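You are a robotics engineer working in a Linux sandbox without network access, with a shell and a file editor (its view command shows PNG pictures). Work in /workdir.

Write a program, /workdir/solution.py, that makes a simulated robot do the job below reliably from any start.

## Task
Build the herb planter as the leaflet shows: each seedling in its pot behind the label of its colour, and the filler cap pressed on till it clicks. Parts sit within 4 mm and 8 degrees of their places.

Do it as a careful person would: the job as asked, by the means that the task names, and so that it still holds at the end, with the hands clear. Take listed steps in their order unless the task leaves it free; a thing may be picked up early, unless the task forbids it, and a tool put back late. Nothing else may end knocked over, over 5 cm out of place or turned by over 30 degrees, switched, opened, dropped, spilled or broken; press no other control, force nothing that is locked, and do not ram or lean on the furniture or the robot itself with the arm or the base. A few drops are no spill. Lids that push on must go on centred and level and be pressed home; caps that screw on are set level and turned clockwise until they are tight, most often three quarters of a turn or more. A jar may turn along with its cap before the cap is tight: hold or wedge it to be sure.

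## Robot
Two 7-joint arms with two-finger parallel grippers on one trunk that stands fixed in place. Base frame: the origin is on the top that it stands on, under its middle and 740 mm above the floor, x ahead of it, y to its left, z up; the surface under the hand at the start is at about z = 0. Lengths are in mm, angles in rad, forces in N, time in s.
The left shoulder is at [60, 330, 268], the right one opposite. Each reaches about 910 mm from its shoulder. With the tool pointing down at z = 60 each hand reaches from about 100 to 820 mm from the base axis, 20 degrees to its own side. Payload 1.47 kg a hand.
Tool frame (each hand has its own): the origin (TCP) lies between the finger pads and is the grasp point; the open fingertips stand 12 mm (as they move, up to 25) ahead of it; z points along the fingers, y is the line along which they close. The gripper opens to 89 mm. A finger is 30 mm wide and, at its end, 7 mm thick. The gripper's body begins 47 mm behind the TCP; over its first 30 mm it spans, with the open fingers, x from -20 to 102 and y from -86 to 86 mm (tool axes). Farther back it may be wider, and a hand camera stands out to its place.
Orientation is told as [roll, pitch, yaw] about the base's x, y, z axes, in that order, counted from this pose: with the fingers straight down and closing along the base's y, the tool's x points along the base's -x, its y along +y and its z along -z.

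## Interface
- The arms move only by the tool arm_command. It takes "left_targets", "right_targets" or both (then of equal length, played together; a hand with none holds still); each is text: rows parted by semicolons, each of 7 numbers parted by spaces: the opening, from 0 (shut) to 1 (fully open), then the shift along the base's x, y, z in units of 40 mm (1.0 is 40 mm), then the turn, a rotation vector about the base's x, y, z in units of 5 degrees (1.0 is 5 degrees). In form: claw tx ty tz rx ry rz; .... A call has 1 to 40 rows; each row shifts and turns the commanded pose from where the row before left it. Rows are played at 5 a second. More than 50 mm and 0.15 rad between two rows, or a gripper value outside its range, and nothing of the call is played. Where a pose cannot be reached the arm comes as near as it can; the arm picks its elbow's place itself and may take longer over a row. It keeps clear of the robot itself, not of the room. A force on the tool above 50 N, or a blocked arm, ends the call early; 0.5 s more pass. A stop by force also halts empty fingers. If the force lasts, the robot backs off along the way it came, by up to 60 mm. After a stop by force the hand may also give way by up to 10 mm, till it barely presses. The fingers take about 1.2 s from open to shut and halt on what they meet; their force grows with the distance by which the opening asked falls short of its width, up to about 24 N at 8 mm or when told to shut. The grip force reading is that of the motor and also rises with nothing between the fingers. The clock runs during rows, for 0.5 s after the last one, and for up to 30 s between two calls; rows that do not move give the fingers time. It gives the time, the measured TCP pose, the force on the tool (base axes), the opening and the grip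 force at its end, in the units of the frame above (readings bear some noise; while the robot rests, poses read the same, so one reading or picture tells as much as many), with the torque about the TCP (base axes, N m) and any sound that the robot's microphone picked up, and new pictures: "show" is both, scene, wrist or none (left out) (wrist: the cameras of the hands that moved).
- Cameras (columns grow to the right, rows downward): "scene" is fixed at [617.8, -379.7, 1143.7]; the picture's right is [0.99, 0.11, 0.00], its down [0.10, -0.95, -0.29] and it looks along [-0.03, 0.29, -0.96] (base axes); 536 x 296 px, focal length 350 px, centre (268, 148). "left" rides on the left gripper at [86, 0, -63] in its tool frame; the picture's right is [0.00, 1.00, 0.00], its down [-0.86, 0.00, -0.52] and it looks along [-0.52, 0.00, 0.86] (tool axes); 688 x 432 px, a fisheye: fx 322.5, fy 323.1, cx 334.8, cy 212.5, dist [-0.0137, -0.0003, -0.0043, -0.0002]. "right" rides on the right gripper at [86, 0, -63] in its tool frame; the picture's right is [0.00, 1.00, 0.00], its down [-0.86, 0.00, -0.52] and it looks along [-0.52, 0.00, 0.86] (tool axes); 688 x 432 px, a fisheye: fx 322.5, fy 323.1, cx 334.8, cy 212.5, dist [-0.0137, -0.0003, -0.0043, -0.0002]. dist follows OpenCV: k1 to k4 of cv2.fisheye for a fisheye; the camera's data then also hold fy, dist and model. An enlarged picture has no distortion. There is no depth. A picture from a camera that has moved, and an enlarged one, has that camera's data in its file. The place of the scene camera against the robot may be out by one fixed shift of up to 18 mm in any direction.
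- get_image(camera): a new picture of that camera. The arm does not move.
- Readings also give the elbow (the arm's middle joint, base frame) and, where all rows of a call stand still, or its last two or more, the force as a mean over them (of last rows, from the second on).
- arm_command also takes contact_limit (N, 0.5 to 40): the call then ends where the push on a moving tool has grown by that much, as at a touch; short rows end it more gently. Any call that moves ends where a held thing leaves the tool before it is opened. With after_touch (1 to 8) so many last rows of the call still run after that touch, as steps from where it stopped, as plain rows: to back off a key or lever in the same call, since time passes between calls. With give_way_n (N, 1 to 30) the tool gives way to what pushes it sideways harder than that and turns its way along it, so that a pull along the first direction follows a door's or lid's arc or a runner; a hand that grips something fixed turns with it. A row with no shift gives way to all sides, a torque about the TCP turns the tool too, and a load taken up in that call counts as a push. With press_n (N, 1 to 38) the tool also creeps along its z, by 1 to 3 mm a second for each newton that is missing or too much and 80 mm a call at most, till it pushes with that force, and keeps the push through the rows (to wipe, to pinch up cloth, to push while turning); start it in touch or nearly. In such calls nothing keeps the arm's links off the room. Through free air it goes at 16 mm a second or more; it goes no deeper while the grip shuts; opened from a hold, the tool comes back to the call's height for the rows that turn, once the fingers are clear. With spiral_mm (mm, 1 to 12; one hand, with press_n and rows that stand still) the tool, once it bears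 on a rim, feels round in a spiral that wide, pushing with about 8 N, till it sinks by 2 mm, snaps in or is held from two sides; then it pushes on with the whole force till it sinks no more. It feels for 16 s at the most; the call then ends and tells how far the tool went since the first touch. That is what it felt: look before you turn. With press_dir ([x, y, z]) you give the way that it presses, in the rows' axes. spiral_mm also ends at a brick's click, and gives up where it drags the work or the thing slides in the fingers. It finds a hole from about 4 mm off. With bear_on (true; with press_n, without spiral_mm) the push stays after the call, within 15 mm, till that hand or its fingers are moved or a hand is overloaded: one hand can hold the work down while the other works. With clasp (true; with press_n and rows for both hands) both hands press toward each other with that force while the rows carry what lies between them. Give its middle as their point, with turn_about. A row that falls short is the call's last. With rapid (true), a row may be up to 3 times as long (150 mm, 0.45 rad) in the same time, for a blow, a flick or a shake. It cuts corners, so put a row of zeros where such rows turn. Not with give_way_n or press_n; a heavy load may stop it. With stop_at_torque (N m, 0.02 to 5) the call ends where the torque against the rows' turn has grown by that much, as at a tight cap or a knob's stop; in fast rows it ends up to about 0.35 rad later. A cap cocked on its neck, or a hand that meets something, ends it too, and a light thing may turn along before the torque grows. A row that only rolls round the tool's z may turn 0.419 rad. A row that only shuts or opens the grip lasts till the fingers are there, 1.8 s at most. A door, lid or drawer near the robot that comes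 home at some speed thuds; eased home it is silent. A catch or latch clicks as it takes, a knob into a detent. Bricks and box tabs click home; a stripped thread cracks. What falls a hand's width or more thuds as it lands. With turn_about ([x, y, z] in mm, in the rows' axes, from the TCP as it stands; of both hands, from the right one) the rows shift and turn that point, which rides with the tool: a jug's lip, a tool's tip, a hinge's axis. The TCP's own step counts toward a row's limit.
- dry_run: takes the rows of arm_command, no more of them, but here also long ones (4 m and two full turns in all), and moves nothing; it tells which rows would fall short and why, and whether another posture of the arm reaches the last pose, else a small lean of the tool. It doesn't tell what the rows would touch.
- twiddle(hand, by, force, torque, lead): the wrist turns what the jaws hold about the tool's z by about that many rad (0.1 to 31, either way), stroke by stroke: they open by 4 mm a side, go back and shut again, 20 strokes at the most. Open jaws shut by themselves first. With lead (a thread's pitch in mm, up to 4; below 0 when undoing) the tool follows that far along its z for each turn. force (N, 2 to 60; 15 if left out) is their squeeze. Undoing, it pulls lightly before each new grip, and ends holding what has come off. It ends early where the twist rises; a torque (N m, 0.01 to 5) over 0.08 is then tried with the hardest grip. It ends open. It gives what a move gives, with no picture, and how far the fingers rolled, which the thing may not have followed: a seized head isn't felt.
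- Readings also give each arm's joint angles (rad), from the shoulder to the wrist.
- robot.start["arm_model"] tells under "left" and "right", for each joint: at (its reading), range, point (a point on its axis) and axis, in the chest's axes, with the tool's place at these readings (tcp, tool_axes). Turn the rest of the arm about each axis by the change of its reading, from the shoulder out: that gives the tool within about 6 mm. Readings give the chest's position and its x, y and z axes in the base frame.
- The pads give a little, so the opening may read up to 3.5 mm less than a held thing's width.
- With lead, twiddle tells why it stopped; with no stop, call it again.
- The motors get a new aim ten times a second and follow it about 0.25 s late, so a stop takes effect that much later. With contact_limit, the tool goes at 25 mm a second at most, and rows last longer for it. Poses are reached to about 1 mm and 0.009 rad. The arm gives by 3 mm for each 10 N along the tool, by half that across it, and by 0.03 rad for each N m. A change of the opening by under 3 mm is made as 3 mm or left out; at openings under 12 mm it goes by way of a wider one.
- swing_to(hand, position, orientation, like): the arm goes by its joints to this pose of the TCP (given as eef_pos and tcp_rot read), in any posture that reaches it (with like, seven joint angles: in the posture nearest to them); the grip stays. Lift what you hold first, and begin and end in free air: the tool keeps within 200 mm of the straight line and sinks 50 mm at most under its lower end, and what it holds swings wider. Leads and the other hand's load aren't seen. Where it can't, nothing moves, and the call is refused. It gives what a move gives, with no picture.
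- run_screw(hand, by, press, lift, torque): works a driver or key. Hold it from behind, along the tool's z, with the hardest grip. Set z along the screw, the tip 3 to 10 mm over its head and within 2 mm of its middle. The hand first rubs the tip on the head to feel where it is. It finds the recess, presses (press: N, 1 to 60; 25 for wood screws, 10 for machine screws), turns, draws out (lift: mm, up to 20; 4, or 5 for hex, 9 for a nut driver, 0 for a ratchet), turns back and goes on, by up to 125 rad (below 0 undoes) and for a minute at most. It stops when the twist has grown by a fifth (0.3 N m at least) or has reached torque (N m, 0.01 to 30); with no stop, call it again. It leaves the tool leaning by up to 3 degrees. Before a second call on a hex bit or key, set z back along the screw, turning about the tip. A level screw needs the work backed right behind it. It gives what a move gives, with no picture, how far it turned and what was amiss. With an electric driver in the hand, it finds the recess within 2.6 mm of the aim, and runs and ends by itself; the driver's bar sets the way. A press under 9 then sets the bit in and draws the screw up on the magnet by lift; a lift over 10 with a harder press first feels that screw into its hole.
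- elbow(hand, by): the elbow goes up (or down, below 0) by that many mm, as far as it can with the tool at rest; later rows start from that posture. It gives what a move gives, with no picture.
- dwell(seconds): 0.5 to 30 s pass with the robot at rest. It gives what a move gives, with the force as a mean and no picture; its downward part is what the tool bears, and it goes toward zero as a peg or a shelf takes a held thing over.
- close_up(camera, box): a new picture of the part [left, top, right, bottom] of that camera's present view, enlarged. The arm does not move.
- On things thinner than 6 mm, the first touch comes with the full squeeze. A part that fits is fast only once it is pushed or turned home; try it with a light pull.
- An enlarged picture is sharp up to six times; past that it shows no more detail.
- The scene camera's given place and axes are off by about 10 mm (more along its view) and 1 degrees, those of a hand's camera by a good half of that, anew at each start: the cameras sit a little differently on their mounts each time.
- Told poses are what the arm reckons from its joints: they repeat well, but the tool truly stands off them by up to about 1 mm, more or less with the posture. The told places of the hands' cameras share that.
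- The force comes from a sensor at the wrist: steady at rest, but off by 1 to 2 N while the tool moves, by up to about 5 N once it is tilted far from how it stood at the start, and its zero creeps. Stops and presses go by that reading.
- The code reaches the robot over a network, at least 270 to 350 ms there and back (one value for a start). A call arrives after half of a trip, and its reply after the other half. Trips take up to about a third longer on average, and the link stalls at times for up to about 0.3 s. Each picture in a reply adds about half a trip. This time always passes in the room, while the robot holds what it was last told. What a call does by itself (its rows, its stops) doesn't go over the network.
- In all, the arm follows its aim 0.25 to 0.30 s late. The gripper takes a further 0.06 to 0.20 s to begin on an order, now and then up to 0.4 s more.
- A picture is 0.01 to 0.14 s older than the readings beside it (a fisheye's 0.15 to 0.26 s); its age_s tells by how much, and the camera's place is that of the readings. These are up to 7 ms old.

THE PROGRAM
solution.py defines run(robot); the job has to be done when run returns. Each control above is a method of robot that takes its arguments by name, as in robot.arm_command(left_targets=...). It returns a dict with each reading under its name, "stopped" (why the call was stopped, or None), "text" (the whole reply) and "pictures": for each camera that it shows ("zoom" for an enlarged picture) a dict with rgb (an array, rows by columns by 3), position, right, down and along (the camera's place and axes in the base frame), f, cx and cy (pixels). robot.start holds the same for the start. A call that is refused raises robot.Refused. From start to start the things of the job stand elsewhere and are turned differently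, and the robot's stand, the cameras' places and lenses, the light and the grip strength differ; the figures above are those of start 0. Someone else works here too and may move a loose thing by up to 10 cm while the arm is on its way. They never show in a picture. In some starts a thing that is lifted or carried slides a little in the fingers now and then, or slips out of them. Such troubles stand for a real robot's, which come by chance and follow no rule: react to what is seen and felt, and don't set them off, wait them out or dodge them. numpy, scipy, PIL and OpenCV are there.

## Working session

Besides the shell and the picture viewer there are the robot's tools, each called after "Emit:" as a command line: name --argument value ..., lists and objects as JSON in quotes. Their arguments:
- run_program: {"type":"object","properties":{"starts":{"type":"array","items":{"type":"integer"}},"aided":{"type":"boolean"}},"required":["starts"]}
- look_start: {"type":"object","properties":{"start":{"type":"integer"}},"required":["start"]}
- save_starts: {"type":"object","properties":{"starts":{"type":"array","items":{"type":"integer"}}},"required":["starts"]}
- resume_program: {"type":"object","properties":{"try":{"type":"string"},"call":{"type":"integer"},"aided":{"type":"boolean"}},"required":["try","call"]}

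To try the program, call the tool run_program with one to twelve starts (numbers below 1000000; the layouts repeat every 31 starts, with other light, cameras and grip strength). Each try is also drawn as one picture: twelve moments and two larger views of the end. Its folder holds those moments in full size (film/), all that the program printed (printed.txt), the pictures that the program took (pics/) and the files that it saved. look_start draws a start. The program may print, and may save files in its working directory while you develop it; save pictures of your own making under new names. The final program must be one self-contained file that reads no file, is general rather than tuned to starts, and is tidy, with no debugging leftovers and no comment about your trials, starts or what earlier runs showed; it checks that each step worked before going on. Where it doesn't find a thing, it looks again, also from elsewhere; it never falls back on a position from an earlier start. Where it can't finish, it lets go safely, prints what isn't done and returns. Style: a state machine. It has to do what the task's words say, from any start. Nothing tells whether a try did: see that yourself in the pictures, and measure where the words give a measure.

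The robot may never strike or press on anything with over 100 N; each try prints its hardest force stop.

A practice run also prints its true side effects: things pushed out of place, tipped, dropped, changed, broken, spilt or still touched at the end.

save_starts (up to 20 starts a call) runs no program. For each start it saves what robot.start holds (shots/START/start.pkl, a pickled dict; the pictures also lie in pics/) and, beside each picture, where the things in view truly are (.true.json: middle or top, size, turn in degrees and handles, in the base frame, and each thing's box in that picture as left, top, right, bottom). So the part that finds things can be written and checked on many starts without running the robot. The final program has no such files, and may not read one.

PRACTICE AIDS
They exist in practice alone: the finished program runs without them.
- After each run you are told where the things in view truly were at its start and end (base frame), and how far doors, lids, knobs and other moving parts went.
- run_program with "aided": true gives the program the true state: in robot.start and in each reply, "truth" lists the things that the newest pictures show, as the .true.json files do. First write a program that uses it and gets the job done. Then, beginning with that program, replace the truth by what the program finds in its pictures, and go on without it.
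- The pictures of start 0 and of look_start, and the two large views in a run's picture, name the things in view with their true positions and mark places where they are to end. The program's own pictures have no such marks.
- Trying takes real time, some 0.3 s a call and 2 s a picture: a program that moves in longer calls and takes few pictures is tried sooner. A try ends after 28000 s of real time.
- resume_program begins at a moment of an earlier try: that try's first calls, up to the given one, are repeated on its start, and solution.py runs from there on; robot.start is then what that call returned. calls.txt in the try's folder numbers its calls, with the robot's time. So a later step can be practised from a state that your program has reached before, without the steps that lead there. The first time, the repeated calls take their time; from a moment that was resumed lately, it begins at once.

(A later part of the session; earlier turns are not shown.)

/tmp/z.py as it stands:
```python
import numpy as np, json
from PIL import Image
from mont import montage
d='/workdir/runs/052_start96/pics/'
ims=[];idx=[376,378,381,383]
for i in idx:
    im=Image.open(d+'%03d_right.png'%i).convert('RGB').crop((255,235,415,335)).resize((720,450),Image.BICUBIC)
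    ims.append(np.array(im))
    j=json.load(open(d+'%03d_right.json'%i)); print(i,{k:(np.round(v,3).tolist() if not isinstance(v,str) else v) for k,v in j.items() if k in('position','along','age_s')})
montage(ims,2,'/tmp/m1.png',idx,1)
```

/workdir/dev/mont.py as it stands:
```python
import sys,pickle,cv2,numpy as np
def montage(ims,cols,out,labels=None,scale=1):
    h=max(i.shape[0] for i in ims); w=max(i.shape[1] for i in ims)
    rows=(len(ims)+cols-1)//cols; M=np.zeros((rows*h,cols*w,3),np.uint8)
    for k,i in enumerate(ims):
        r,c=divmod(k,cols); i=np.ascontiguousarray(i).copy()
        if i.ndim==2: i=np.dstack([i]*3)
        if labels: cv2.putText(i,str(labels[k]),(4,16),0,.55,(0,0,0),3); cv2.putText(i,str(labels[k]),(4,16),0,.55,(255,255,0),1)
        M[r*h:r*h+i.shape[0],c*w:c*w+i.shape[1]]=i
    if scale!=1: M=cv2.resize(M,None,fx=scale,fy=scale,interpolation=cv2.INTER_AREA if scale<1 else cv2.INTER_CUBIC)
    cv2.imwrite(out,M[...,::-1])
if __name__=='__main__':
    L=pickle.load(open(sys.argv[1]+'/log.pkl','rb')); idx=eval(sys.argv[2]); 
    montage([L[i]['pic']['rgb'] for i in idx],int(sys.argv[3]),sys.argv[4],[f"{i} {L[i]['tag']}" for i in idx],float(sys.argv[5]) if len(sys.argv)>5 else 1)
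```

View /tmp/m1.png

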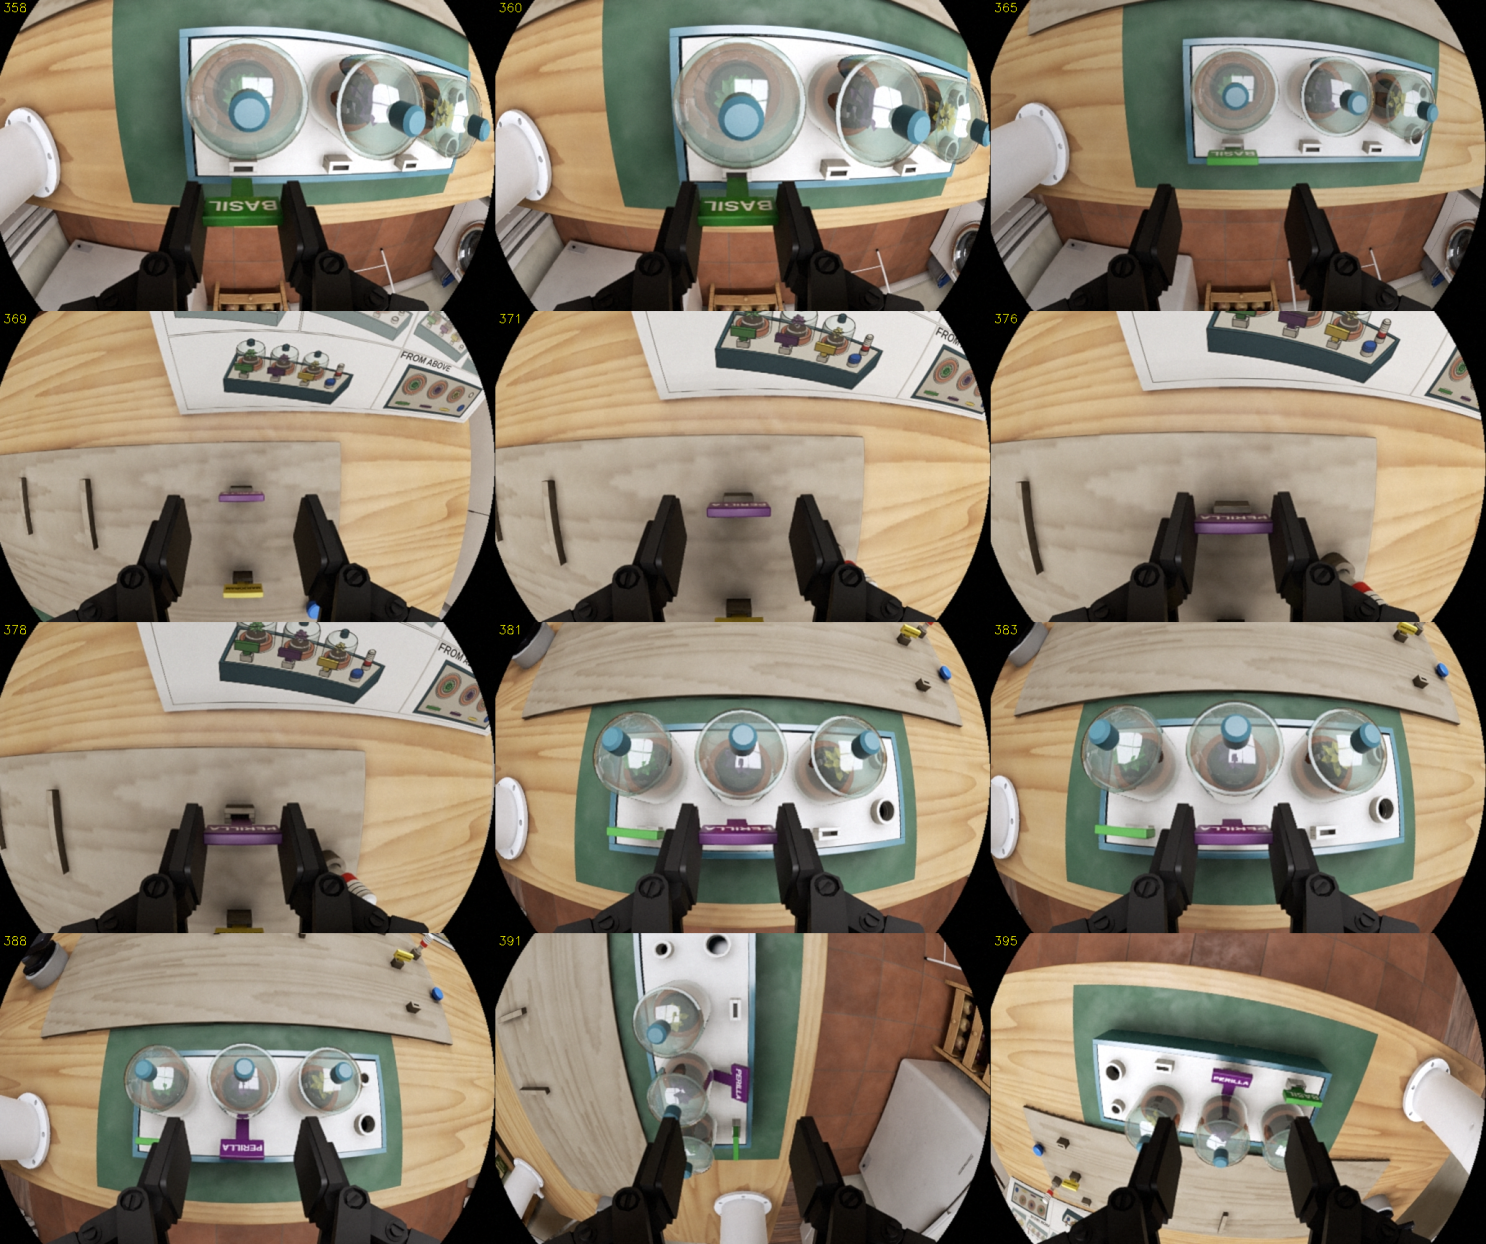

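```bash
cd /workdir/dev; cp /tmp/z.py z96.py; python3 z96.py; grep -n "" ../runs/052_start96/calls.txt | sed -n '366,392p' | cut -d: -f2 | tr '\n' ';'
```

```text
376 {'position': [691.2, 106.8, 162.0], 'along': [0.003, -0.017, -1.0], 'age_s': 0.19}
378 {'position': [691.8, 106.7, 192.4], 'along': [0.003, -0.017, -1.0], 'age_s': 0.194}
381 {'position': [411.7, -303.2, 236.6], 'along': [-0.003, 0.208, -0.978], 'age_s': 0.196}
383 {'position': [412.9, -304.4, 229.3], 'along': [-0.003, 0.208, -0.978], 'age_s': 0.22}
366 650.6 s get_image;367 652.4 s arm_command;368 654.7 s arm_command;369 656.3 s arm_command;370 658.3 s arm_command;371 658.6 s get_image;372 659.4 s dry_run;373 665.0 s arm_command;374 665.3 s get_image;375 666.2 s dry_run;376 670.4 s arm_command;377 670.7 s get_image;378 675.0 s dry_run;379 680.7 s arm_command;380 682.5 s arm_command;381 682.8 s get_image;382 685.2 s arm_command;383 685.5 s get_image;384 687.4 s arm_command;385 689.0 s arm_command;386 690.8 s arm_command;387 691.1 s get_image;388 693.0 s arm_command;389 693.3 s get_image;390 696.0 s arm_command;391 697.6 s arm_command;392 697.9 s get_image;
```

View /tmp/m1.png

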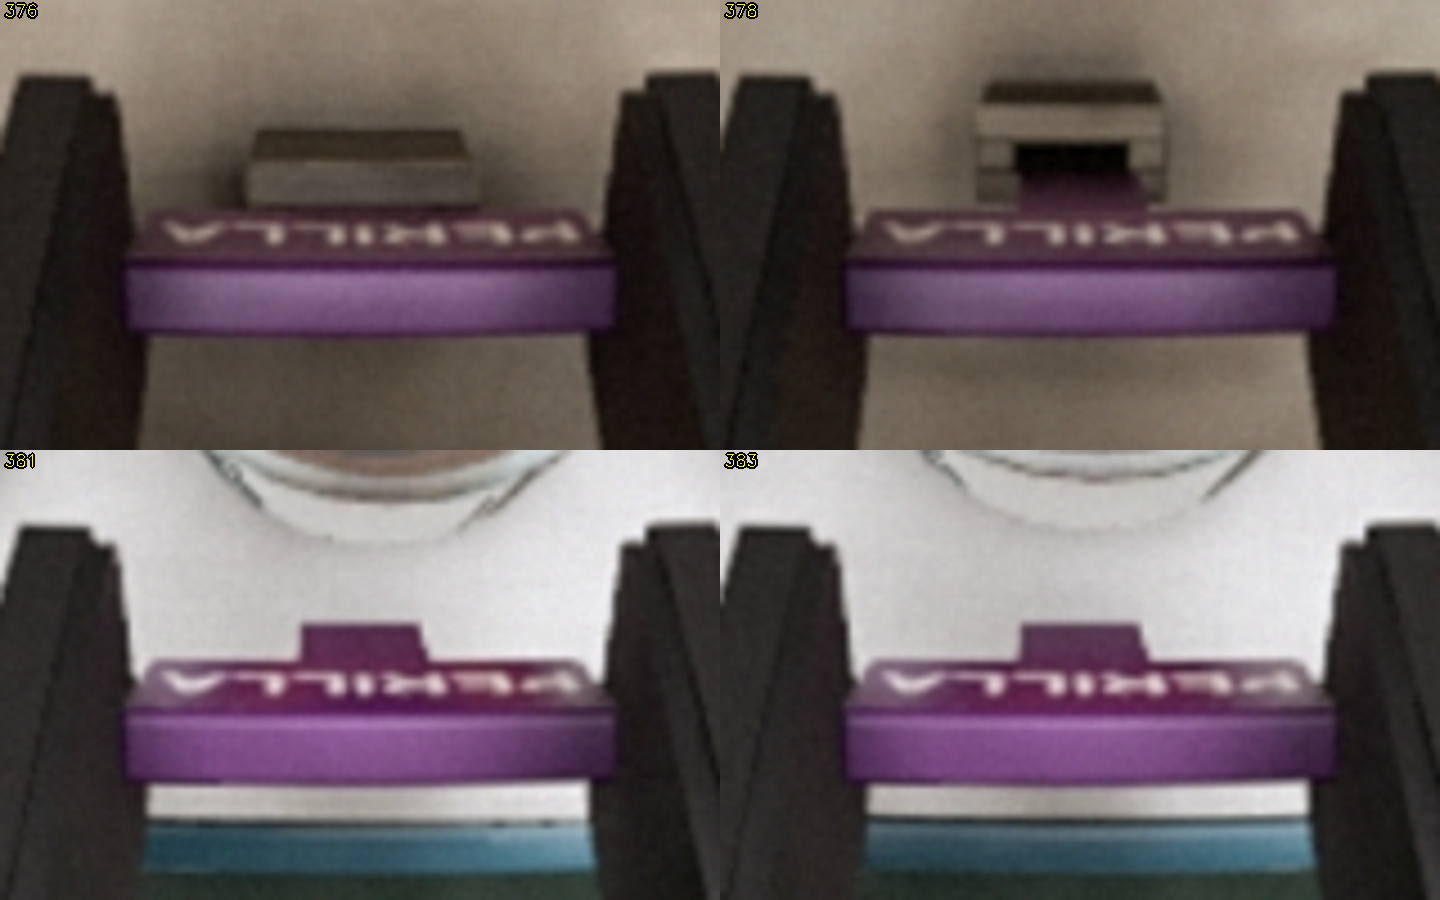

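```bash
cd /workdir/dev; cat src/40_view.py
```

```text
# ---------------------------------------------------------------------------------------------------- pictures

EDGE_BLURS = (1.0, 2.5, 6.0)
STRAY = 0.005       # what it counts against a pose to lie one spread from the guess
CANNOT_TELL = 0.45  # the agreement of a colour that is hidden or too dark
SURE = 0.52         # the score that leaves no doubt of a match


class View:
    """One picture of a wrist camera."""

    def __init__(self, arm, picture, load=None):
        self.arm, self.rgb, self.opening, self.load = arm, picture['rgb'], arm.width, load
        self.focal, self.centre = np.array([picture['f'], picture['fy']]), np.array([picture['cx'], picture['cy']])
        self.lens = np.r_[picture['dist'][::-1], 1]
        axes = Rotation.from_matrix(np.array([picture['right'], picture['down'], picture['along']]).T).as_matrix()
        self.told = frame(picture['position'], axes)
        self.tool = self.told @ inv(CAMERA_MOUNT)

    @property
    def camera(self):
        return self.told @ self.arm.mount_error

    def forget(self):
        """Drops what was worked out before the camera's mount and colour cast were known."""
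        for name in ('clear', 'beyond_load', 'colours', 'edge_maps'):
            self.__dict__.pop(name, None)

    @property
    def eye(self):
        return self.camera[:3, 3]

    def project(self, points):
        camera = self.camera
        local = (points - camera[:3, 3]) @ camera[:3, :3]
        radius = np.hypot(local[..., 0], local[..., 1]) + 1e-9
        angle = np.minimum(np.arctan2(radius, local[..., 2]), 1.5)
        bent = angle * np.polyval(self.lens, angle ** 2)
        return local[..., :2] * (bent / radius)[..., None] * self.focal + self.centre

    def point_at(self, pixel, height):
        """Where the ray through a pixel comes down to this height."""
        offset = (pixel - self.centre) / self.focal
        radius = angle = norm(offset) + 1e-9
        for _ in range(5):
            angle = radius / np.polyval(self.lens, angle ** 2)
        ray = self.camera[:3, :3] @ np.r_[np.sin(angle) * offset / radius, np.cos(angle)]
        return self.eye + (height - self.eye[2]) * ray / min(ray[2], -0.05)

    def scale_at(self, point):
        """Pixels for each millimetre."""
        return self.focal[0] / norm(point - self.eye)

    def read(self, image, pixels):
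        index = np.clip(pixels + 0.5, 0, np.array(image.shape[1::-1]) - 1).astype(int)
        return image[index[..., 1], index[..., 0]]

    @cached_property
    def clear(self):
        """The pixels that show the room, not the lens's rim or the fingers."""
        mask = np.zeros(self.rgb.shape[:2], np.uint8)
        cv2.circle(mask, tuple(self.centre.astype(int).tolist()), int(self.focal[0] * 1.02), 1, -1)
        for piece in finger_pieces(self.opening):
            cv2.fillConvexPoly(mask, self.hull(carried(self.tool, piece)), 0)
        return cv2.erode(mask, np.ones((7, 7), np.uint8), borderValue=0)

    @cached_property
    def beyond_load(self):
        """The clear pixels that the held part doesn't cover."""
        mask = self.clear.copy()
        if self.load is not None:
            cv2.fillConvexPoly(mask, self.hull(carried(self.tool, self.load)), 0)
        return cv2.erode(mask, np.ones((3, 3), np.uint8))

    def hull(self, points):
        return cv2.convexHull(self.project(points).round().astype(np.int32))

    @cached_property
    def colours(self):
        """For each colour, how well each pixel agrees with it, in percent."""
        balanced = np.clip(cv2.GaussianBlur(self.rgb, (0, 0), 0.7) * self.arm.white_balance / 255, 0, 1)
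        hue, saturation, value = cv2.split(cv2.cvtColor(balanced.astype(np.float32), cv2.COLOR_RGB2HSV))

        def within(values, low, high, softness):
            return np.clip(0.5 + np.minimum(values - low, high - values) / softness, 0, 1)

        maps = {}
        for name, (hues, saturations, values) in COLOURS.items():
            middle, half = np.mean(hues), np.ptp(hues) / 2
            agrees = within(abs((hue - middle + 180) % 360 - 180), -9, half + 9 * (half >= 180), 6)
            for channel, (low, high) in ((saturation, saturations), (value, values)):
                agrees = agrees * within(channel, low - (low == 0), high + (high == 1), 0.08)
            if name == 'yellow':  # glaring wood looks yellow too
                agrees[self.rgb[..., 0] > 249] *= CANNOT_TELL
            elif name == 'glass':  # what is in it hides the tint
                agrees = np.maximum(agrees, 0.25)
            elif name == 'teal':
                agrees = np.maximum(agrees, CANNOT_TELL * (value < 0.14))
            maps[name] = np.rint(100 * agrees).astype(np.uint8) * self.clear
        return maps

    @cached_property
    def edge_maps(self):
        """Thin edges as vectors of twice their normal's angle, in percent, blurred by each of EDGE_BLURS."""
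        image = cv2.GaussianBlur(self.rgb.astype(np.float32), (0, 0), 0.8)
        dx, dy = cv2.Sobel(image, -1, 1, 0), cv2.Sobel(image, -1, 0, 1)
        thin = cv2.Canny((4 * dx).astype(np.int16), (4 * dy).astype(np.int16), 40, 70, L2gradient=True) > 0
        xx, yy, xy = (dx * dx).sum(2), (dy * dy).sum(2), (dx * dy).sum(2)
        vectors = np.dstack([xx - yy, 2 * xy]) * (thin * self.clear / (xx + yy + 1500))[..., None]
        maps = [cv2.GaussianBlur(vectors.astype(np.float32), (0, 0), blur) * blur * 2.5 for blur in EDGE_BLURS]
        return [np.rint(100 * m / np.maximum(1, norm(m, axis=2, keepdims=True))).astype(np.int8) for m in maps]


def blobs(mask):
    """Middle and area (of the convex hull, in pixels) of each patch in a mask."""
    mask = cv2.morphologyEx(mask, cv2.MORPH_CLOSE, np.ones((3, 3), np.uint8))
    for contour in cv2.findContours(mask, cv2.RETR_EXTERNAL, cv2.CHAIN_APPROX_SIMPLE)[0]:
        moments = cv2.moments(cv2.convexHull(contour))
        if moments['m00'] > 12:
            yield np.array([moments['m10'], moments['m01']]) / moments['m00'], moments['m00']


class Outline:
    """The edges and colours that a view should show of a shape that is near this pose."""

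    def __init__(self, view, shape, pose, visible):
        self.view = view
        self.scale = view.scale_at(carried(pose, shape.middle)[0])
        eye = carried(inv(pose), [view.eye])[0]
        edges = shape.edges(eye)
        edges = edges[~shape.hides(edges[:, :3], eye)]
        seen = visible(view, carried(pose, edges[:, :3]))
        self.share = seen.mean() if len(seen) else 0.0
        self.points = edges[seen, :3]
        along = (view.project(carried(pose, self.points + 0.1 * edges[seen, 3:]))
                 - view.project(carried(pose, self.points))) * 10
        self.lengths = np.minimum(norm(along, axis=1) * shape.edge_step, 4) + 1e-9
        angle = np.arctan2(along[:, 0], -along[:, 1])
        self.normals, self.doubled = np.c_[np.cos(angle), np.sin(angle)], np.c_[np.cos(2 * angle), np.sin(2 * angle)]
        self.weight = self.lengths.sum()
        self.skin = {}
        for colour, points in shape.skin.items():
            points = points if colour == 'glass' else points[~shape.hides(points, eye)]
            points = points[visible(view, carried(pose, points))]
            if len(points) > 8:
                self.skin[colour] = points
        self.targets = self.trust = None

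    def edge_score(self, poses, level=0):
        vectors = self.view.read(self.view.edge_maps[level], self.view.project(carried(poses, self.points)))
        return (vectors * self.doubled).sum(-1) @ self.lengths / self.weight / 100

    def colour_score(self, poses):
        scores = [self.view.read(self.view.colours[colour], self.view.project(carried(poses, points))).mean(-1)
                  for colour, points in self.skin.items()]
        return np.prod(scores, axis=0) ** (1 / len(scores)) / 100 if scores else CANNOT_TELL

    def snap(self, pose, gate):
        """Finds for each edge point the picture's edge that lies across from it, within about gate pixels."""
        offsets = np.arange(-int(5 * gate + 4), int(5 * gate + 5)) / 2
        pixels = self.view.project(carried(pose, self.points))
        across = pixels[:, None] + self.normals[:, None] * offsets[:, None]
        image, sideways = self.view.rgb.astype(np.float32), self.normals[:, None, ::-1] * (-1, 1)
        profile = sum(cv2.remap(image, (across + k * sideways).astype(np.float32), None, cv2.INTER_CUBIC)
                      for k in (-1, 0, 1)) / 3
        strength = 2 * norm(gaussian_filter1d(profile, 1.6, axis=1, order=1, mode='nearest'), axis=2)
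        before, here, after = strength[:, :-2], strength[:, 1:-1], strength[:, 2:]
        peaks = (here > before) & (here >= after) & (here > 2)
        merit = peaks * np.sqrt(here) * np.exp(-0.5 * (offsets[1:-1] / gate) ** 2)
        best = np.arange(len(merit)), merit.argmax(axis=1)
        fine = (before - after)[best] / np.minimum((before + after - 2 * here)[best], -1e-9) / 4
        offset = offsets[1:-1][best[1]] + np.clip(fine, -0.5, 0.5)
        self.targets = pixels + self.normals * offset[:, None]
        trust = peaks[best] * np.minimum(here[best] / 15, 1) * self.lengths / 25 / (1 + (offset / gate) ** 2)
        self.trust = np.sqrt(trust) / max(0.4, 0.15 * self.scale)

    def misses(self, pose):
        """How far the edge points lie from the edges found for them, weighted by trust."""
        return ((self.view.project(carried(pose, self.points)) - self.targets) * self.normals).sum(1) * self.trust


@dataclass
class Match:
    """A pose of a part, and how well edges and colours agree with it (0 to 1)."""
    pose: np.ndarray
    edges: float = 0.0
    colours: float = 0.0
    doubt: float = 0.0
    views: int = 0
    faint: bool = False  # glass has faint edges, for which its tint makes up
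    length: float = 0.0  # of the edges that should show, in pixels

    @property
    def score(self):
        return 0.7 * self.edges + 0.3 * self.colours - self.doubt

    @property
    def good(self):
        """Whether it may be taken for the part, if that is known to be near."""
        enough = [(0.3, 0.35), (0.48, 0.12)] + [(0.23, 0.52)] * self.faint
        return any(self.edges > edges and self.colours > colours for edges, colours in enough)

    @property
    def plain(self):
        """Whether the pose is exact enough to judge the part's seat by."""
        return self.good and self.edges > (0.36 if self.faint and self.colours > 0.52 else 0.45)

    @property
    def telling(self):
        """Whether it may be taken for a part that could be anywhere."""
        return self.good and self.colours > 0.35 and self.score > (0.3 if self.views > 1 else SURE)


def outlines_of(shape, pose, views, visible):
    outlines = [Outline(view, shape, pose, visible) for view in views]
    return [outline for outline in outlines if len(outline.points) > (15 if outline.share > 0.2 else 50)]


def agreement(outlines, poses, level=0):
    """Edge and colour scores over all outlines; little to be seen gives a low score."""
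    total = sum(outline.weight for outline in outlines) + 10
    return (sum(outline.weight * outline.edge_score(poses, level) for outline in outlines) / total,
            sum(outline.weight * outline.colour_score(poses) for outline in outlines) / total)


def fit(shape, guess, spread, views, visible, axes=np.eye(3), trusted=True):
    """The pose near the guess that agrees best with the views.

    spread tells how far the guess may be off: shifts along the axes and turns about them.
    """
    middle = carried(guess, shape.middle)[0]
    spread, chance = np.array(spread, float), np.random.default_rng(0)

    def poses_at(x):
        poses = np.tile(guess, (len(x), 1, 1))
        turns = Rotation.from_rotvec(x[:, 3:] * spread[3:] @ axes.T, degrees=True).as_matrix()
        poses[:, :3, :3] = turns @ guess[:3, :3]
        poses[:, :3, 3] = turns @ (guess[:3, 3] - middle) + middle + x[:, :3] * spread[:3] @ axes.T
        return poses

    def sample():
        x, scatter, outlines = np.zeros(6), np.eye(6), []
        lever = spread * np.r_[1, 1, 1, [np.radians(norm(shape.size) / 4)] * 3]
        for attempt in range(9):
            if attempt % 3 == 0:
                outlines = outlines_of(shape, poses_at(x[None])[0], views, visible)
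            scale = max([outline.scale for outline in outlines], default=0)
            pixels = np.sqrt(np.diag(scatter) @ lever ** 2 / 3) * scale
            if pixels < 0.8:
                break
            trials = np.vstack([x, chance.multivariate_normal(x, scatter, 150)])
            edges, colours = agreement(outlines, poses_at(trials), np.searchsorted((2.5, 7), pixels))
            best = trials[np.argsort(STRAY * (trials ** 2).sum(1) - edges - 0.6 * colours)[:12]]
            x, scatter = best.mean(0), 0.8 * np.cov(best.T) + 0.2 * scatter
        return x

    def settle(x):
        outlines = []
        for attempt, gate in enumerate((2.5, 2.0, 1.5, 1.2, 1.0, 0.8, 0.8)):
            pose = poses_at(x[None])[0]
            if attempt % 3 == 0:
                outlines = outlines_of(shape, pose, views, visible)
            for outline in outlines:
                outline.snap(pose, gate)
            x = improve(lambda y: np.concatenate([y] + [o.misses(poses_at(y[None])[0]) for o in outlines]), x)
        pose = poses_at(x[None])[0]
        return Match(pose, *agreement(outlines, pose), STRAY * x @ x, len(outlines), 'glass' in shape.skin,
                     sum(outline.weight for outline in outlines))

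    starts = [np.zeros(6)] * trusted + [sample()]
    return max(map(settle, starts), key=lambda match: match.score)


def right_way_up(kind, match, views, visible):
    """A cap on its head shows all the edges of an upright one; only the further edges of its plug tell it apart."""
    if kind.twin is None or not match.good or 30 < tilt_of(match.pose) < 150:
        return match
    twin = fit(kind.shape, match.pose @ kind.twin, (2.5, 2.5, 2.5, 1, 1, 1), views, visible)
    upright, inverted = sorted((match, twin), key=lambda m: tilt_of(m.pose))
    note('way up', round(inverted.edges * inverted.length / (upright.edges * upright.length + 1e-9), 2))
    return inverted if inverted.edges * inverted.length > 1.18 * upright.edges * upright.length else upright


def white_balance(pixels):
    """The gains that make these pixels grey, leaving out dark and glaring ones."""
    pixels = pixels[(pixels.min(axis=1) > 140) & (pixels.max(axis=1) < 246)].astype(float)
    return 1 / np.median(pixels / pixels.mean(axis=1, keepdims=True), axis=0) if len(pixels) > 30 else np.ones(3)


def improve(residuals, x):
    """One Gauss-Newton step."""
    here = residuals(x)
    slopes = np.array([residuals(x + 1e-4 * unit) - here for unit in np.eye(len(x))]).T / 1e-4
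    return x - np.linalg.lstsq(slopes, here, rcond=None)[0]


def calibrate(arm, shape, seen, visible):
    """Finds how the camera truly sits on its mount from views of one part, given with the pose that each showed."""
    outlines, poses = [Outline(view, shape, pose, visible) for view, pose in seen.items()], list(seen.values())
    for outline, pose in zip(outlines, poses):
        outline.snap(pose, 1.0)
    mount_error, x = arm.mount_error, np.zeros(12)

    def apply(y):
        arm.mount_error = mount_error @ shift(*y[:3]) @ spin(*y[3:6])
        return poses[-1] @ shift(*y[6:9]) @ spin(*y[9:])

    def residuals(y):
        pose = apply(y)
        return np.concatenate([y[:3] / 4, y[3:6] / 0.5] + [outline.misses(pose) for outline in outlines])

    for gate in (None, None, 1.5, 1.0, 0.8):
        for outline in outlines if gate else ():
            outline.snap(apply(x), gate)
        x = improve(residuals, x)
    pose = apply(x)
    return Match(pose, *agreement(outlines, pose))
```

```bash
cd /workdir/dev; cat src/50_room.py; ls *.py | tr '\n' ' '; cat mk.sh
```

```text
# ---------------------------------------------------------------------------------------------------- the room

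MAP_CORNER, MAP_SIZE = np.array([-100, -560]), (1050, 1000)  # the area within the arms' reach, in cells of 1 mm
OFF_TABLE, BOARD_TOP, TALL = -50.0, 10.0, 330.0
BOARD = (734, 288, BOARD_TOP)
BOARD_FROM_MAT, EDGE_FROM_MAT = 255, 122  # from the mat's middle to that of the board, and to the table's edge


class Heights:
    """How high things stand over each place of the table."""

    def __init__(self, grid):
        self.grid = grid

    @staticmethod
    def cells(points):
        index = np.clip(points[..., :2] - MAP_CORNER, 0, np.array(MAP_SIZE) - 1).astype(int)
        return index[..., 0], index[..., 1]

    @staticmethod
    def rectangle(pose, length, width):
        """A mask of the cells that lie in a rectangle round this pose."""
        corners = carried(pose, np.array([(1, 1, 0), (-1, 1, 0), (-1, -1, 0), (1, -1, 0)]) * (length, width, 0) / 2)
        outline = np.rint(corners[:, 1::-1] - MAP_CORNER[::-1]).astype(np.int32)
        return cv2.fillConvexPoly(np.zeros(MAP_SIZE, np.uint8), outline, 1) > 0

    def grown(self, margin):
        disc = cv2.getStructuringElement(cv2.MORPH_ELLIPSE, (2 * margin + 1,) * 2)
        return Heights(cv2.dilate(self.grid, disc))

    def gaps(self, points):
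        """How far each point is above what stands under it."""
        return points[..., 2] - self.grid[self.cells(points)]


@dataclass(eq=False)
class Part:
    kind: Kind
    pose: np.ndarray
    score: float = 1.0
    placed: bool = False

    @property
    def middle(self):
        return carried(self.pose, self.kind.shape.middle)[0]

    @property
    def lowest(self):
        return carried(self.pose, self.kind.shape.bulk(3000))[:, 2].min()

    def overlaps(self, other):
        return norm(self.middle - other.middle) < 0.7 * self.kind.shape.size[:2].max()

    def may_rest_on(self, heights, most_sunk=0.2, play=(-7, 30)):
        """Whether the part neither hangs in the air nor is sunk into other things."""
        gaps = heights.gaps(carried(self.pose, self.kind.shape.bulk(300)))
        return gaps.min() < play[1] and (gaps < play[0]).mean() < most_sunk

    def covers(self, view, pixel):
        """Whether the part shows its colour at this pixel."""
        hull = view.hull(carried(self.pose, self.kind.shape.skin[self.kind.mark]))
        return cv2.pointPolygonTest(hull, pixel.tolist(), True) > -3


def beside_fingers(view, points):
    return view.read(view.clear, view.project(points)) > 0


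def in_the_open(view, points):
    return view.read(view.beyond_load, view.project(points)) > 0


class Room:
    """What the pictures have shown of the table and the parts on it."""

    def __init__(self, arm, idle_arm):
        self.parts, self.idle_arm = [], idle_arm.shoulder[:2]
        self.columns = arm.shoulder[:2], self.idle_arm
        self.lost = []      # parts that were not where the map had them
        self.phantoms = []  # those of them that may never have been there
        self.fixed = np.zeros(MAP_SIZE, np.float32)
        for place, radius in zip(((0, 0), *self.columns), (45, 55, 55)):
            self.mark(place, radius, TALL)

    def mark(self, place, radius, height):
        """Notes something round that stays where it is."""
        cv2.circle(self.fixed, tuple(int(c) for c in (place - MAP_CORNER)[::-1]), radius, height, -1)

    def of_kind(self, kind):
        return [part for part in self.parts if part.kind is kind]

    def loose(self, kind):
        return [part for part in self.of_kind(kind) if not part.placed]

    def heights(self, without=None):
        grid = self.fixed.copy()
        for part in self.parts:
            if part is not without:
                points = carried(part.pose, part.kind.shape.surface[:, :3])
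                np.maximum.at(grid, Heights.cells(points), points[:, 2].astype(np.float32))
        return Heights(grid)

    def sight(self, without=None):
        """A test of which points a view can show, with the other parts standing in the way."""
        heights, steps = self.heights(without), np.arange(2.0, 130, 2.5)[:, None]

        def hidden(view, points):
            rays = (view.eye - points) / norm(view.eye - points, axis=1, keepdims=True)
            marched = points[:, None] + rays[:, None] * steps
            return ((heights.gaps(marched) < -1) & (heights.grid[Heights.cells(marched)] > 0)).any(axis=1)

        def visible(view, points):
            batches = np.array_split(points, len(points) // 4000 + 1)
            return in_the_open(view, points) & ~np.concatenate([hidden(view, batch) for batch in batches])

        return visible

    @staticmethod
    def ground_picture(views, measure, cell, height=0):
        """The mean over the views of some measure of their pixels, laid on a level plane."""
        x, y = np.indices(np.array(MAP_SIZE) // cell) * cell + MAP_CORNER[:, None, None]
        ground, total, weights = np.dstack([x, y, 0 * x + height]), 0, 1e-6
        for view in views:
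            pixels = view.project(ground)
            weight = view.read(view.clear, pixels) * np.maximum(view.eye[2] / norm(ground - view.eye, axis=2) - 0.4, 0)
            total, weights = total + weight * view.read(measure(view), pixels), weights + weight
        return total / weights

    def find_deck(self, shape, views, height, tilts, cell=3):
        """The best match for the deck, tried both ways round where its bright plate fits the table's picture best."""
        bright = self.ground_picture(views, lambda view: view.rgb.min(axis=2), cell, height + DECK_TOP)
        plate = np.pad(shape.cells[2:-2:cell, 2:-2:cell, 4] > 0, 4).astype(np.float32)
        side, guesses, visible = int(norm(bright.shape)), [], self.sight()
        grain = np.random.default_rng(0).normal(0, 8, (side, side))  # keeps blank areas from matching
        for yaw in range(0, 360, 5):
            corner = shift(*MAP_CORNER + np.array(MAP_SIZE) / 2) @ spin(z=yaw) @ shift(*[-side * cell / 2] * 2)
            offset = (corner[:2, 3] - MAP_CORNER) / cell
            turned = affine_transform(bright, corner[:2, :2], offset, (side, side), order=1)
            likeness = cv2.matchTemplate((turned + grain).astype(np.float32), plate, cv2.TM_CCOEFF_NORMED)
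            index = np.unravel_index(likeness.argmax(), likeness.shape)
            guesses.append((likeness.max(), corner @ shift(*(index + np.array(plate.shape) / 2) * cell, height)))
        pose = max(guesses, key=lambda guess: guess[0])[1]
        seen_in = best_views(shape, pose, views, visible, count=2)
        return max((fit(shape, pose @ spin(z=turn) @ spin(x=tilt), (6, 6, 8, 4, 3, 3), [view], visible)
                    for turn, tilt, view in product((0, 180), tilts, seen_in)), key=lambda match: match.edges)

    def find_mat(self, views, cell=3):
        """The pose of the green work mat, or None."""
        mask = (self.ground_picture(views, lambda view: view.colours['mat'], cell) > 50).astype(np.uint8)
        cells = np.argwhere(cv2.morphologyEx(mask, cv2.MORPH_OPEN, np.ones((9, 9), np.uint8)))
        if len(cells) * cell ** 2 < 150 ** 2:
            return None
        middle, sides, yaw = cv2.minAreaRect((cells * cell + MAP_CORNER).astype(np.float32))
        return shift(*middle) @ spin(z=(yaw + 90 * (sides[0] < sides[1]) + 90) % 180 - 90)

    def find_stand(self, views, mat, cell=5):
        """Marks large pale things but the arms, such as the leaflet's stand, as tall; wood is warmer in colour."""
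        def paleness(view):
            balanced = cv2.GaussianBlur(view.rgb, (0, 0), 1.5) * view.arm.white_balance
            return 1 - (balanced[..., 0] - balanced[..., 2]) / np.maximum(balanced.max(axis=2), 1)

        mask = (self.ground_picture(views, paleness, cell) > 0.885).astype(np.uint8)
        for column in self.columns:
            cv2.circle(mask, tuple(int(c) for c in (column - MAP_CORNER)[::-1] / cell), 350 // cell, 0, -1)
        mask = cv2.morphologyEx(mask, cv2.MORPH_OPEN, np.ones((3, 3), np.uint8))
        known = [mat[:2, 3]] + [part.middle[:2] for part in self.parts]
        for contour in cv2.findContours(mask, cv2.RETR_EXTERNAL, cv2.CHAIN_APPROX_SIMPLE)[0]:
            hull = cv2.convexHull(contour) * cell
            outside = [cv2.pointPolygonTest(hull, (place - MAP_CORNER)[::-1].tolist(), False) < 0 for place in known]
            if cv2.contourArea(hull) > 200 ** 2 and all(outside):
                cv2.fillConvexPoly(self.fixed, hull, TALL)

    def find_board(self, views, mat, deck):
        """Marks the board, which lies beside the mat and under the deck, and the table's edge beyond the mat."""
        shape = Shape(*BOARD).block('plain', *BOARD[:2], 0, BOARD_TOP, edges=('top',))
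        side = np.sign((inv(mat) @ deck)[1, 3])
        match = fit(shape, mat @ shift(y=side * BOARD_FROM_MAT), (15, 10, 0.1, 0.02, 0.02, 1.5), views, in_the_open)
        note('board', pr(match.pose), round(match.edges, 2))
        beyond = mat @ shift(y=-side * (EDGE_FROM_MAT + 1000))
        self.fixed[Heights.rectangle(match.pose, *BOARD[:2]) & (self.fixed < BOARD_TOP)] = BOARD_TOP
        self.fixed[Heights.rectangle(beyond, 2000, 2000) & (self.fixed == 0)] = OFF_TABLE

    def over_deck(self, spot):
        """The deck, if this spot is on it or close beside it."""
        for part in self.parts:
            if part.kind.name == 'deck' and (abs(carried(inv(part.pose), [spot])[0, :2]) < (190, 110)).all():
                return part
        return None

    def strange(self, view, colour):
        """A mask of the pixels that show this colour where no part of the map should."""
        rows, columns = np.array(view.rgb.shape[:2]) // 3 + 1
        nearest = np.full((rows, columns), 9999)  # twice the distance of what is seen there, odd if of another colour
        for part in self.parts if any(colour in part.kind.shape.skin for part in self.parts) else ():
            surface = part.kind.shape.surface[:int(200 * part.kind.shape.size[0])]
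            surface = surface[surface[:, 3] >= OPAQUE]
            points = carried(part.pose, surface[:, :3])
            column, row = np.clip(view.project(points) / 3, 0, (columns - 1, rows - 1)).astype(int).T
            depth = norm(points - view.eye, axis=1).astype(int)
            alike = [MATERIALS.index(name) for name in (colour, 'plain') if colour in part.kind.shape.skin]
            np.minimum.at(nearest, (row, column), 2 * depth + ~np.isin(surface[:, 3], alike))
        known = np.kron(nearest % 2 == 0, np.ones((3, 3), np.uint8))[:view.rgb.shape[0], :view.rgb.shape[1]]
        return (view.colours[colour] > 50) * view.beyond_load * (1 - cv2.dilate(known, np.ones((5, 5), np.uint8)))

    def resting(self, kind, view, pixel, area):
        """Guesses for a part that shows as this patch of its colour, and rests flat on table, board or deck."""
        deck, mark = self.over_deck(view.point_at(pixel, 40)), kind.shape.skin[kind.mark]
        supports = [BOARD_TOP / 2] + ([deck.pose[2, 3] + DECK_TOP] if deck else [])
        for support, rest in product(supports, kind.rests):
            anchor = carried(rest.pose, mark - (0, 0, rest.bias)).mean(axis=0)
            pose = shift(*view.point_at(pixel, support + anchor[2]) - anchor) @ rest.pose
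            if 0.2 < area / (cv2.contourArea(view.hull(carried(pose, mark))) + 1) < 2.0:
                yield replace(rest, pose=pose)

    def leaning(self, kind, views, around, cell=3):
        """For the places in free space where the views agree best on the kind's colour: guesses at all slants."""
        grid = np.moveaxis(np.mgrid[-150:150:cell, -150:150:cell, 1:140:cell], 0, -1) + around * (1, 1, 0)
        heights, visible, mark = self.heights(), self.sight(), kind.shape.skin[kind.mark]
        shown, strange = [], False
        for view in views:
            layers = np.dstack([view.colours[kind.mark], self.strange(view, kind.mark)])
            seen = np.array([view.read(layers, view.project(plane)) for plane in grid])
            shown, strange = shown + [seen[..., 0]], strange | (seen[..., 1] > 0)
        likely = strange & ((np.array(shown) > 50).sum(axis=0) > 1) & (heights.grown(2).gaps(grid) > 1)
        votes, size = np.zeros(likely.shape), np.ptp(mark, axis=0).max()
        votes[likely] = sum(visible(view, grid[likely]) * (s[likely] / 100 - 0.6) for view, s in zip(views, shown))
        votes = gaussian_filter(np.maximum(votes, 0), size / cell / 4, mode='constant')
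        for _ in range(4):
            if votes.max() > 0.03:
                place = grid.reshape(-1, 3)[votes.argmax()]
                note('patch', kind.name, place, round(votes.max(), 2))
                votes[norm(grid - place, axis=-1) < size] = 0
                guesses = [replace(rest, pose=shift(*place - carried(rest.pose, mark).mean(axis=0)) @ rest.pose)
                           for rest in kind.slants]
                yield [guess for guess in guesses if Part(kind, guess.pose).may_rest_on(heights)]

    @staticmethod
    def identify(kind, guesses, sifting, views, visible):
        """The part that fits best, beginning at these guesses. They are first sifted in a few of the views."""
        sifted, best = [], Match(np.eye(4))
        for guess in guesses:
            edges, colours = agreement(outlines_of(kind.shape, guess.pose, sifting, in_the_open), guess.pose, 1)
            sifted.append((edges + colours / 2 - 3 * guess.doubt, guess))
        for rank, (promise, guess) in enumerate(sorted(sifted, key=lambda entry: -entry[0])[:2 + 2 * len(sifting)]):
            if promise < 0.08 or (rank >= len(sifting) and best.score < 0.2):
                break
            seen_in = best_views(kind.shape, guess.pose, views, visible, sifting[0])
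            match = fit(kind.shape, guess.pose, guess.spread, seen_in, visible, trusted=False)
            match = right_way_up(kind, match, seen_in, visible)
            best = max(best, replace(match, doubt=guess.doubt), key=lambda m: m.score)
        return Part(kind, best.pose, best.score) if best.telling else None

    def sightings(self, kind, views, wanted, around=None):
        """The parts of this kind that these views show and the map lacks; round a given spot, also leaning ones."""
        visible, heights, found = self.sight(), self.heights(), []

        def sure(score):
            return [part for part in found if part.score > score]

        def consider(guesses, sifting):
            part = self.identify(kind, guesses, sifting, views, visible)
            if part and self.has_room_for(part, heights) and not any(map(part.overlaps, sure(part.score))):
                found[:] = [other for other in found if not other.overlaps(part)] + [part]

        for view in views:
            for pixel, area in blobs(self.strange(view, kind.mark)):
                spot = view.point_at(pixel, 30)[:2] - MAP_CORNER
                within = (spot > 90).all() and (spot < np.array(MAP_SIZE) - 50).all()
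                if within and len(sure(SURE)) < wanted and not any(part.covers(view, pixel) for part in sure(SURE)):
                    consider(self.resting(kind, view, pixel, area), [view])
        for guesses in () if around is None else self.leaning(kind, views, around):
            if len(sure(SURE + 0.05)) < wanted:
                consider(guesses, views[:3])
        note('search', kind.name, wanted, len(views), [(p.middle.round(), round(tilt_of(p.pose)), round(p.score, 2)) for p in found])
        return sorted(found, key=lambda part: -part.score)[:wanted]

    def missing(self, kind):
        return kind.count - len(self.of_kind(kind))

    def search(self, kind, views, around=None):
        """Adds to the map the parts of this kind that it lacks and that these views show."""
        if self.missing(kind) and kind.name == 'deck':
            ways = [(18, (0,))] + [(height, range(-24, 25, 12)) for height in (25, 45) if around is not None]
            match = max((self.find_deck(kind.shape, views, *way) for way in ways), key=lambda m: m.edges)
            note('deck', pr(match.pose), round(match.edges, 2))
            self.parts += [Part(kind, match.pose)] * int(match.edges > 0.5)
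        elif self.missing(kind):
            self.parts += self.sightings(kind, views, self.missing(kind), around)

    def strike_off(self, part):
        """Takes a part off the map, to be looked for anew. If it was never seen plainly, it may have been nothing."""
        self.parts.remove(part)
        self.lost.append(part)
        if part.score < SURE:
            self.phantoms.append(part)

    def has_room_for(self, part, heights):
        """Whether a part may truly be where it seems to be. Where two looks came to nothing, it has to be plain."""
        mapped, vain = (sum(other.kind is part.kind and other.overlaps(part) for other in others)
                        for others in (self.parts, self.phantoms))
        taken = mapped or (vain > 1 and part.score < SURE)
        plausible = part.may_rest_on(heights, 0.5 if part.score > SURE else 0.2)
        return plausible and not taken and self.fixed[Heights.cells(part.middle)] < TALL

    def measure(self, part, views, spread, guess=None):
        return fit(part.kind.shape, part.pose if guess is None else guess, spread, views, self.sight(without=part))

    def locate(self, part, views):
        """Measures a loose part. A small one that seems to rest on table or board is taken to rest just so."""
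        free, flats, kind = self.measure(part, views, (2.5, 2.5, 2, 2.5, 2.5, 2)), [], part.kind
        ground, sight = Heights(np.minimum(self.fixed, BOARD_TOP)), part.middle - views[-1].eye
        near = [pose for pose in (part.pose, free.pose)
                if kind.shape.size[0] < 100 and norm(turn_between(pose, kind.settled(pose))) < 8]
        for pose, height in product(near[:1], (0, BOARD_TOP)):
            flat = shift(z=height) @ kind.settled(pose)
            step = carried(flat - pose, kind.shape.middle)[0, 2]
            flat = shift(*sight[:2] * step / sight[2]) @ flat
            if abs(step) < 14 and Part(kind, flat).may_rest_on(ground, 0.04, (-3, 3)):
                flats.append(self.measure(part, views, (2.5, 2.5, 0.4, 0.1, 0.1, 2), flat))
                flats[-1].doubt += 0.008 * max(0, abs(step) - 2)
        sunk = -np.percentile(ground.gaps(carried(free.pose, kind.shape.bulk(300))), 3)
        free.pose = shift(*sight * np.clip(sunk, 0, 5) / sight[2]) @ free.pose
        flat = max(flats, key=lambda match: match.score, default=free)
        note('free', pr(free.pose), round(free.score, 2), 'flat', [(round(m.pose[2, 3]), round(m.score, 2)) for m in flats])
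        best = flat if flat.score > free.score - (0.14 if flat.edges > 0.5 else 0.08) else free
        return right_way_up(kind, best, views, self.sight(without=part))

    def move(self, part, pose):
        """Updates a part's pose; the parts of the planter move together."""
        change = pose @ inv(part.pose)
        for other in self.parts:
            if other is part or (part.placed and other.placed):
                other.pose = change @ other.pose

    def refresh(self, view, but=None):
        """Looks anew for the loose parts that this view should show, but doesn't."""
        for part in [part for part in self.parts if not part.placed and part is not but]:
            outline = Outline(view, part.kind.shape, part.pose, in_the_open)
            if outline.share < 0.7 or outline.scale < 0.8 or self.shows(outline, part):
                continue
            outline = Outline(view, part.kind.shape, part.pose, self.sight(without=part))
            if outline.share > 0.7 and part.kind.mark in outline.skin and not self.shows(outline, part):
                note('gone', part.kind.name, part.middle.round(), outline.edge_score(part.pose, 1), outline.colour_score(part.pose))
                self.strike_off(part)
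                self.search(part.kind, [view])

    @staticmethod
    def shows(outline, part):
        return outline.edge_score(part.pose, 1) + outline.colour_score(part.pose) > 0.5


def best_views(shape, pose, views, visible, first=None, count=3):
    """The few views that show most of a shape at this pose."""
    def worth(view):
        points = carried(pose, shape.bulk(60) + (0, 0, 1))
        return np.inf if view is first else visible(view, points).mean() ** 2 * view.scale_at(points[0])

    return sorted(views, key=worth, reverse=True)[:count]

a1.py a2.py a3.py a4.py a5.py a6.py ba.py cam0.py d1.py d2.py d3.py d4.py d5.py d6.py d7.py d8.py d9.py drops.py e1.py e2.py e3.py e4.py ed.py final_v8.py final_v9.py fit0.py harness.py held.py kin0.py lib0.py lint.py logs.py mkgraft.py mkresume.py mont.py off.py pm.py probe.py rp.py slips.py sol.py t1.py t10.py t11.py t12.py t13.py t14.py t15.py t16.py t2.py t20.py t21.py t22.py t23.py t24.py t25.py t3.py t30.py t31.py t32.py t33.py t34.py t35.py t4.py t40.py t41.py t42.py t43.py t44.py t45.py t46.py t47.py t48.py t49.py t5.py t50.py t51.py t52.py t53.py t54.py t55.py t56.py t6.py t60.py t7.py t8.py t9.py x_probe.py z96.py #!/bin/bash
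cd /workdir/dev; cat src/*.py > sol.py
if [ "$1" = dev ]; then cat sol.py $2 harness.py > ../solution.py; fi
if [ "$1" = final ]; then grep -v '^ *note(' sol.py > ../solution.py; fi
printf '\nnote = lambda *a: None\ntruth_of = lambda p: ""\ntruth_in_hand = lambda *a: ""\npr = lambda T: ""\n' >> sol.py
```

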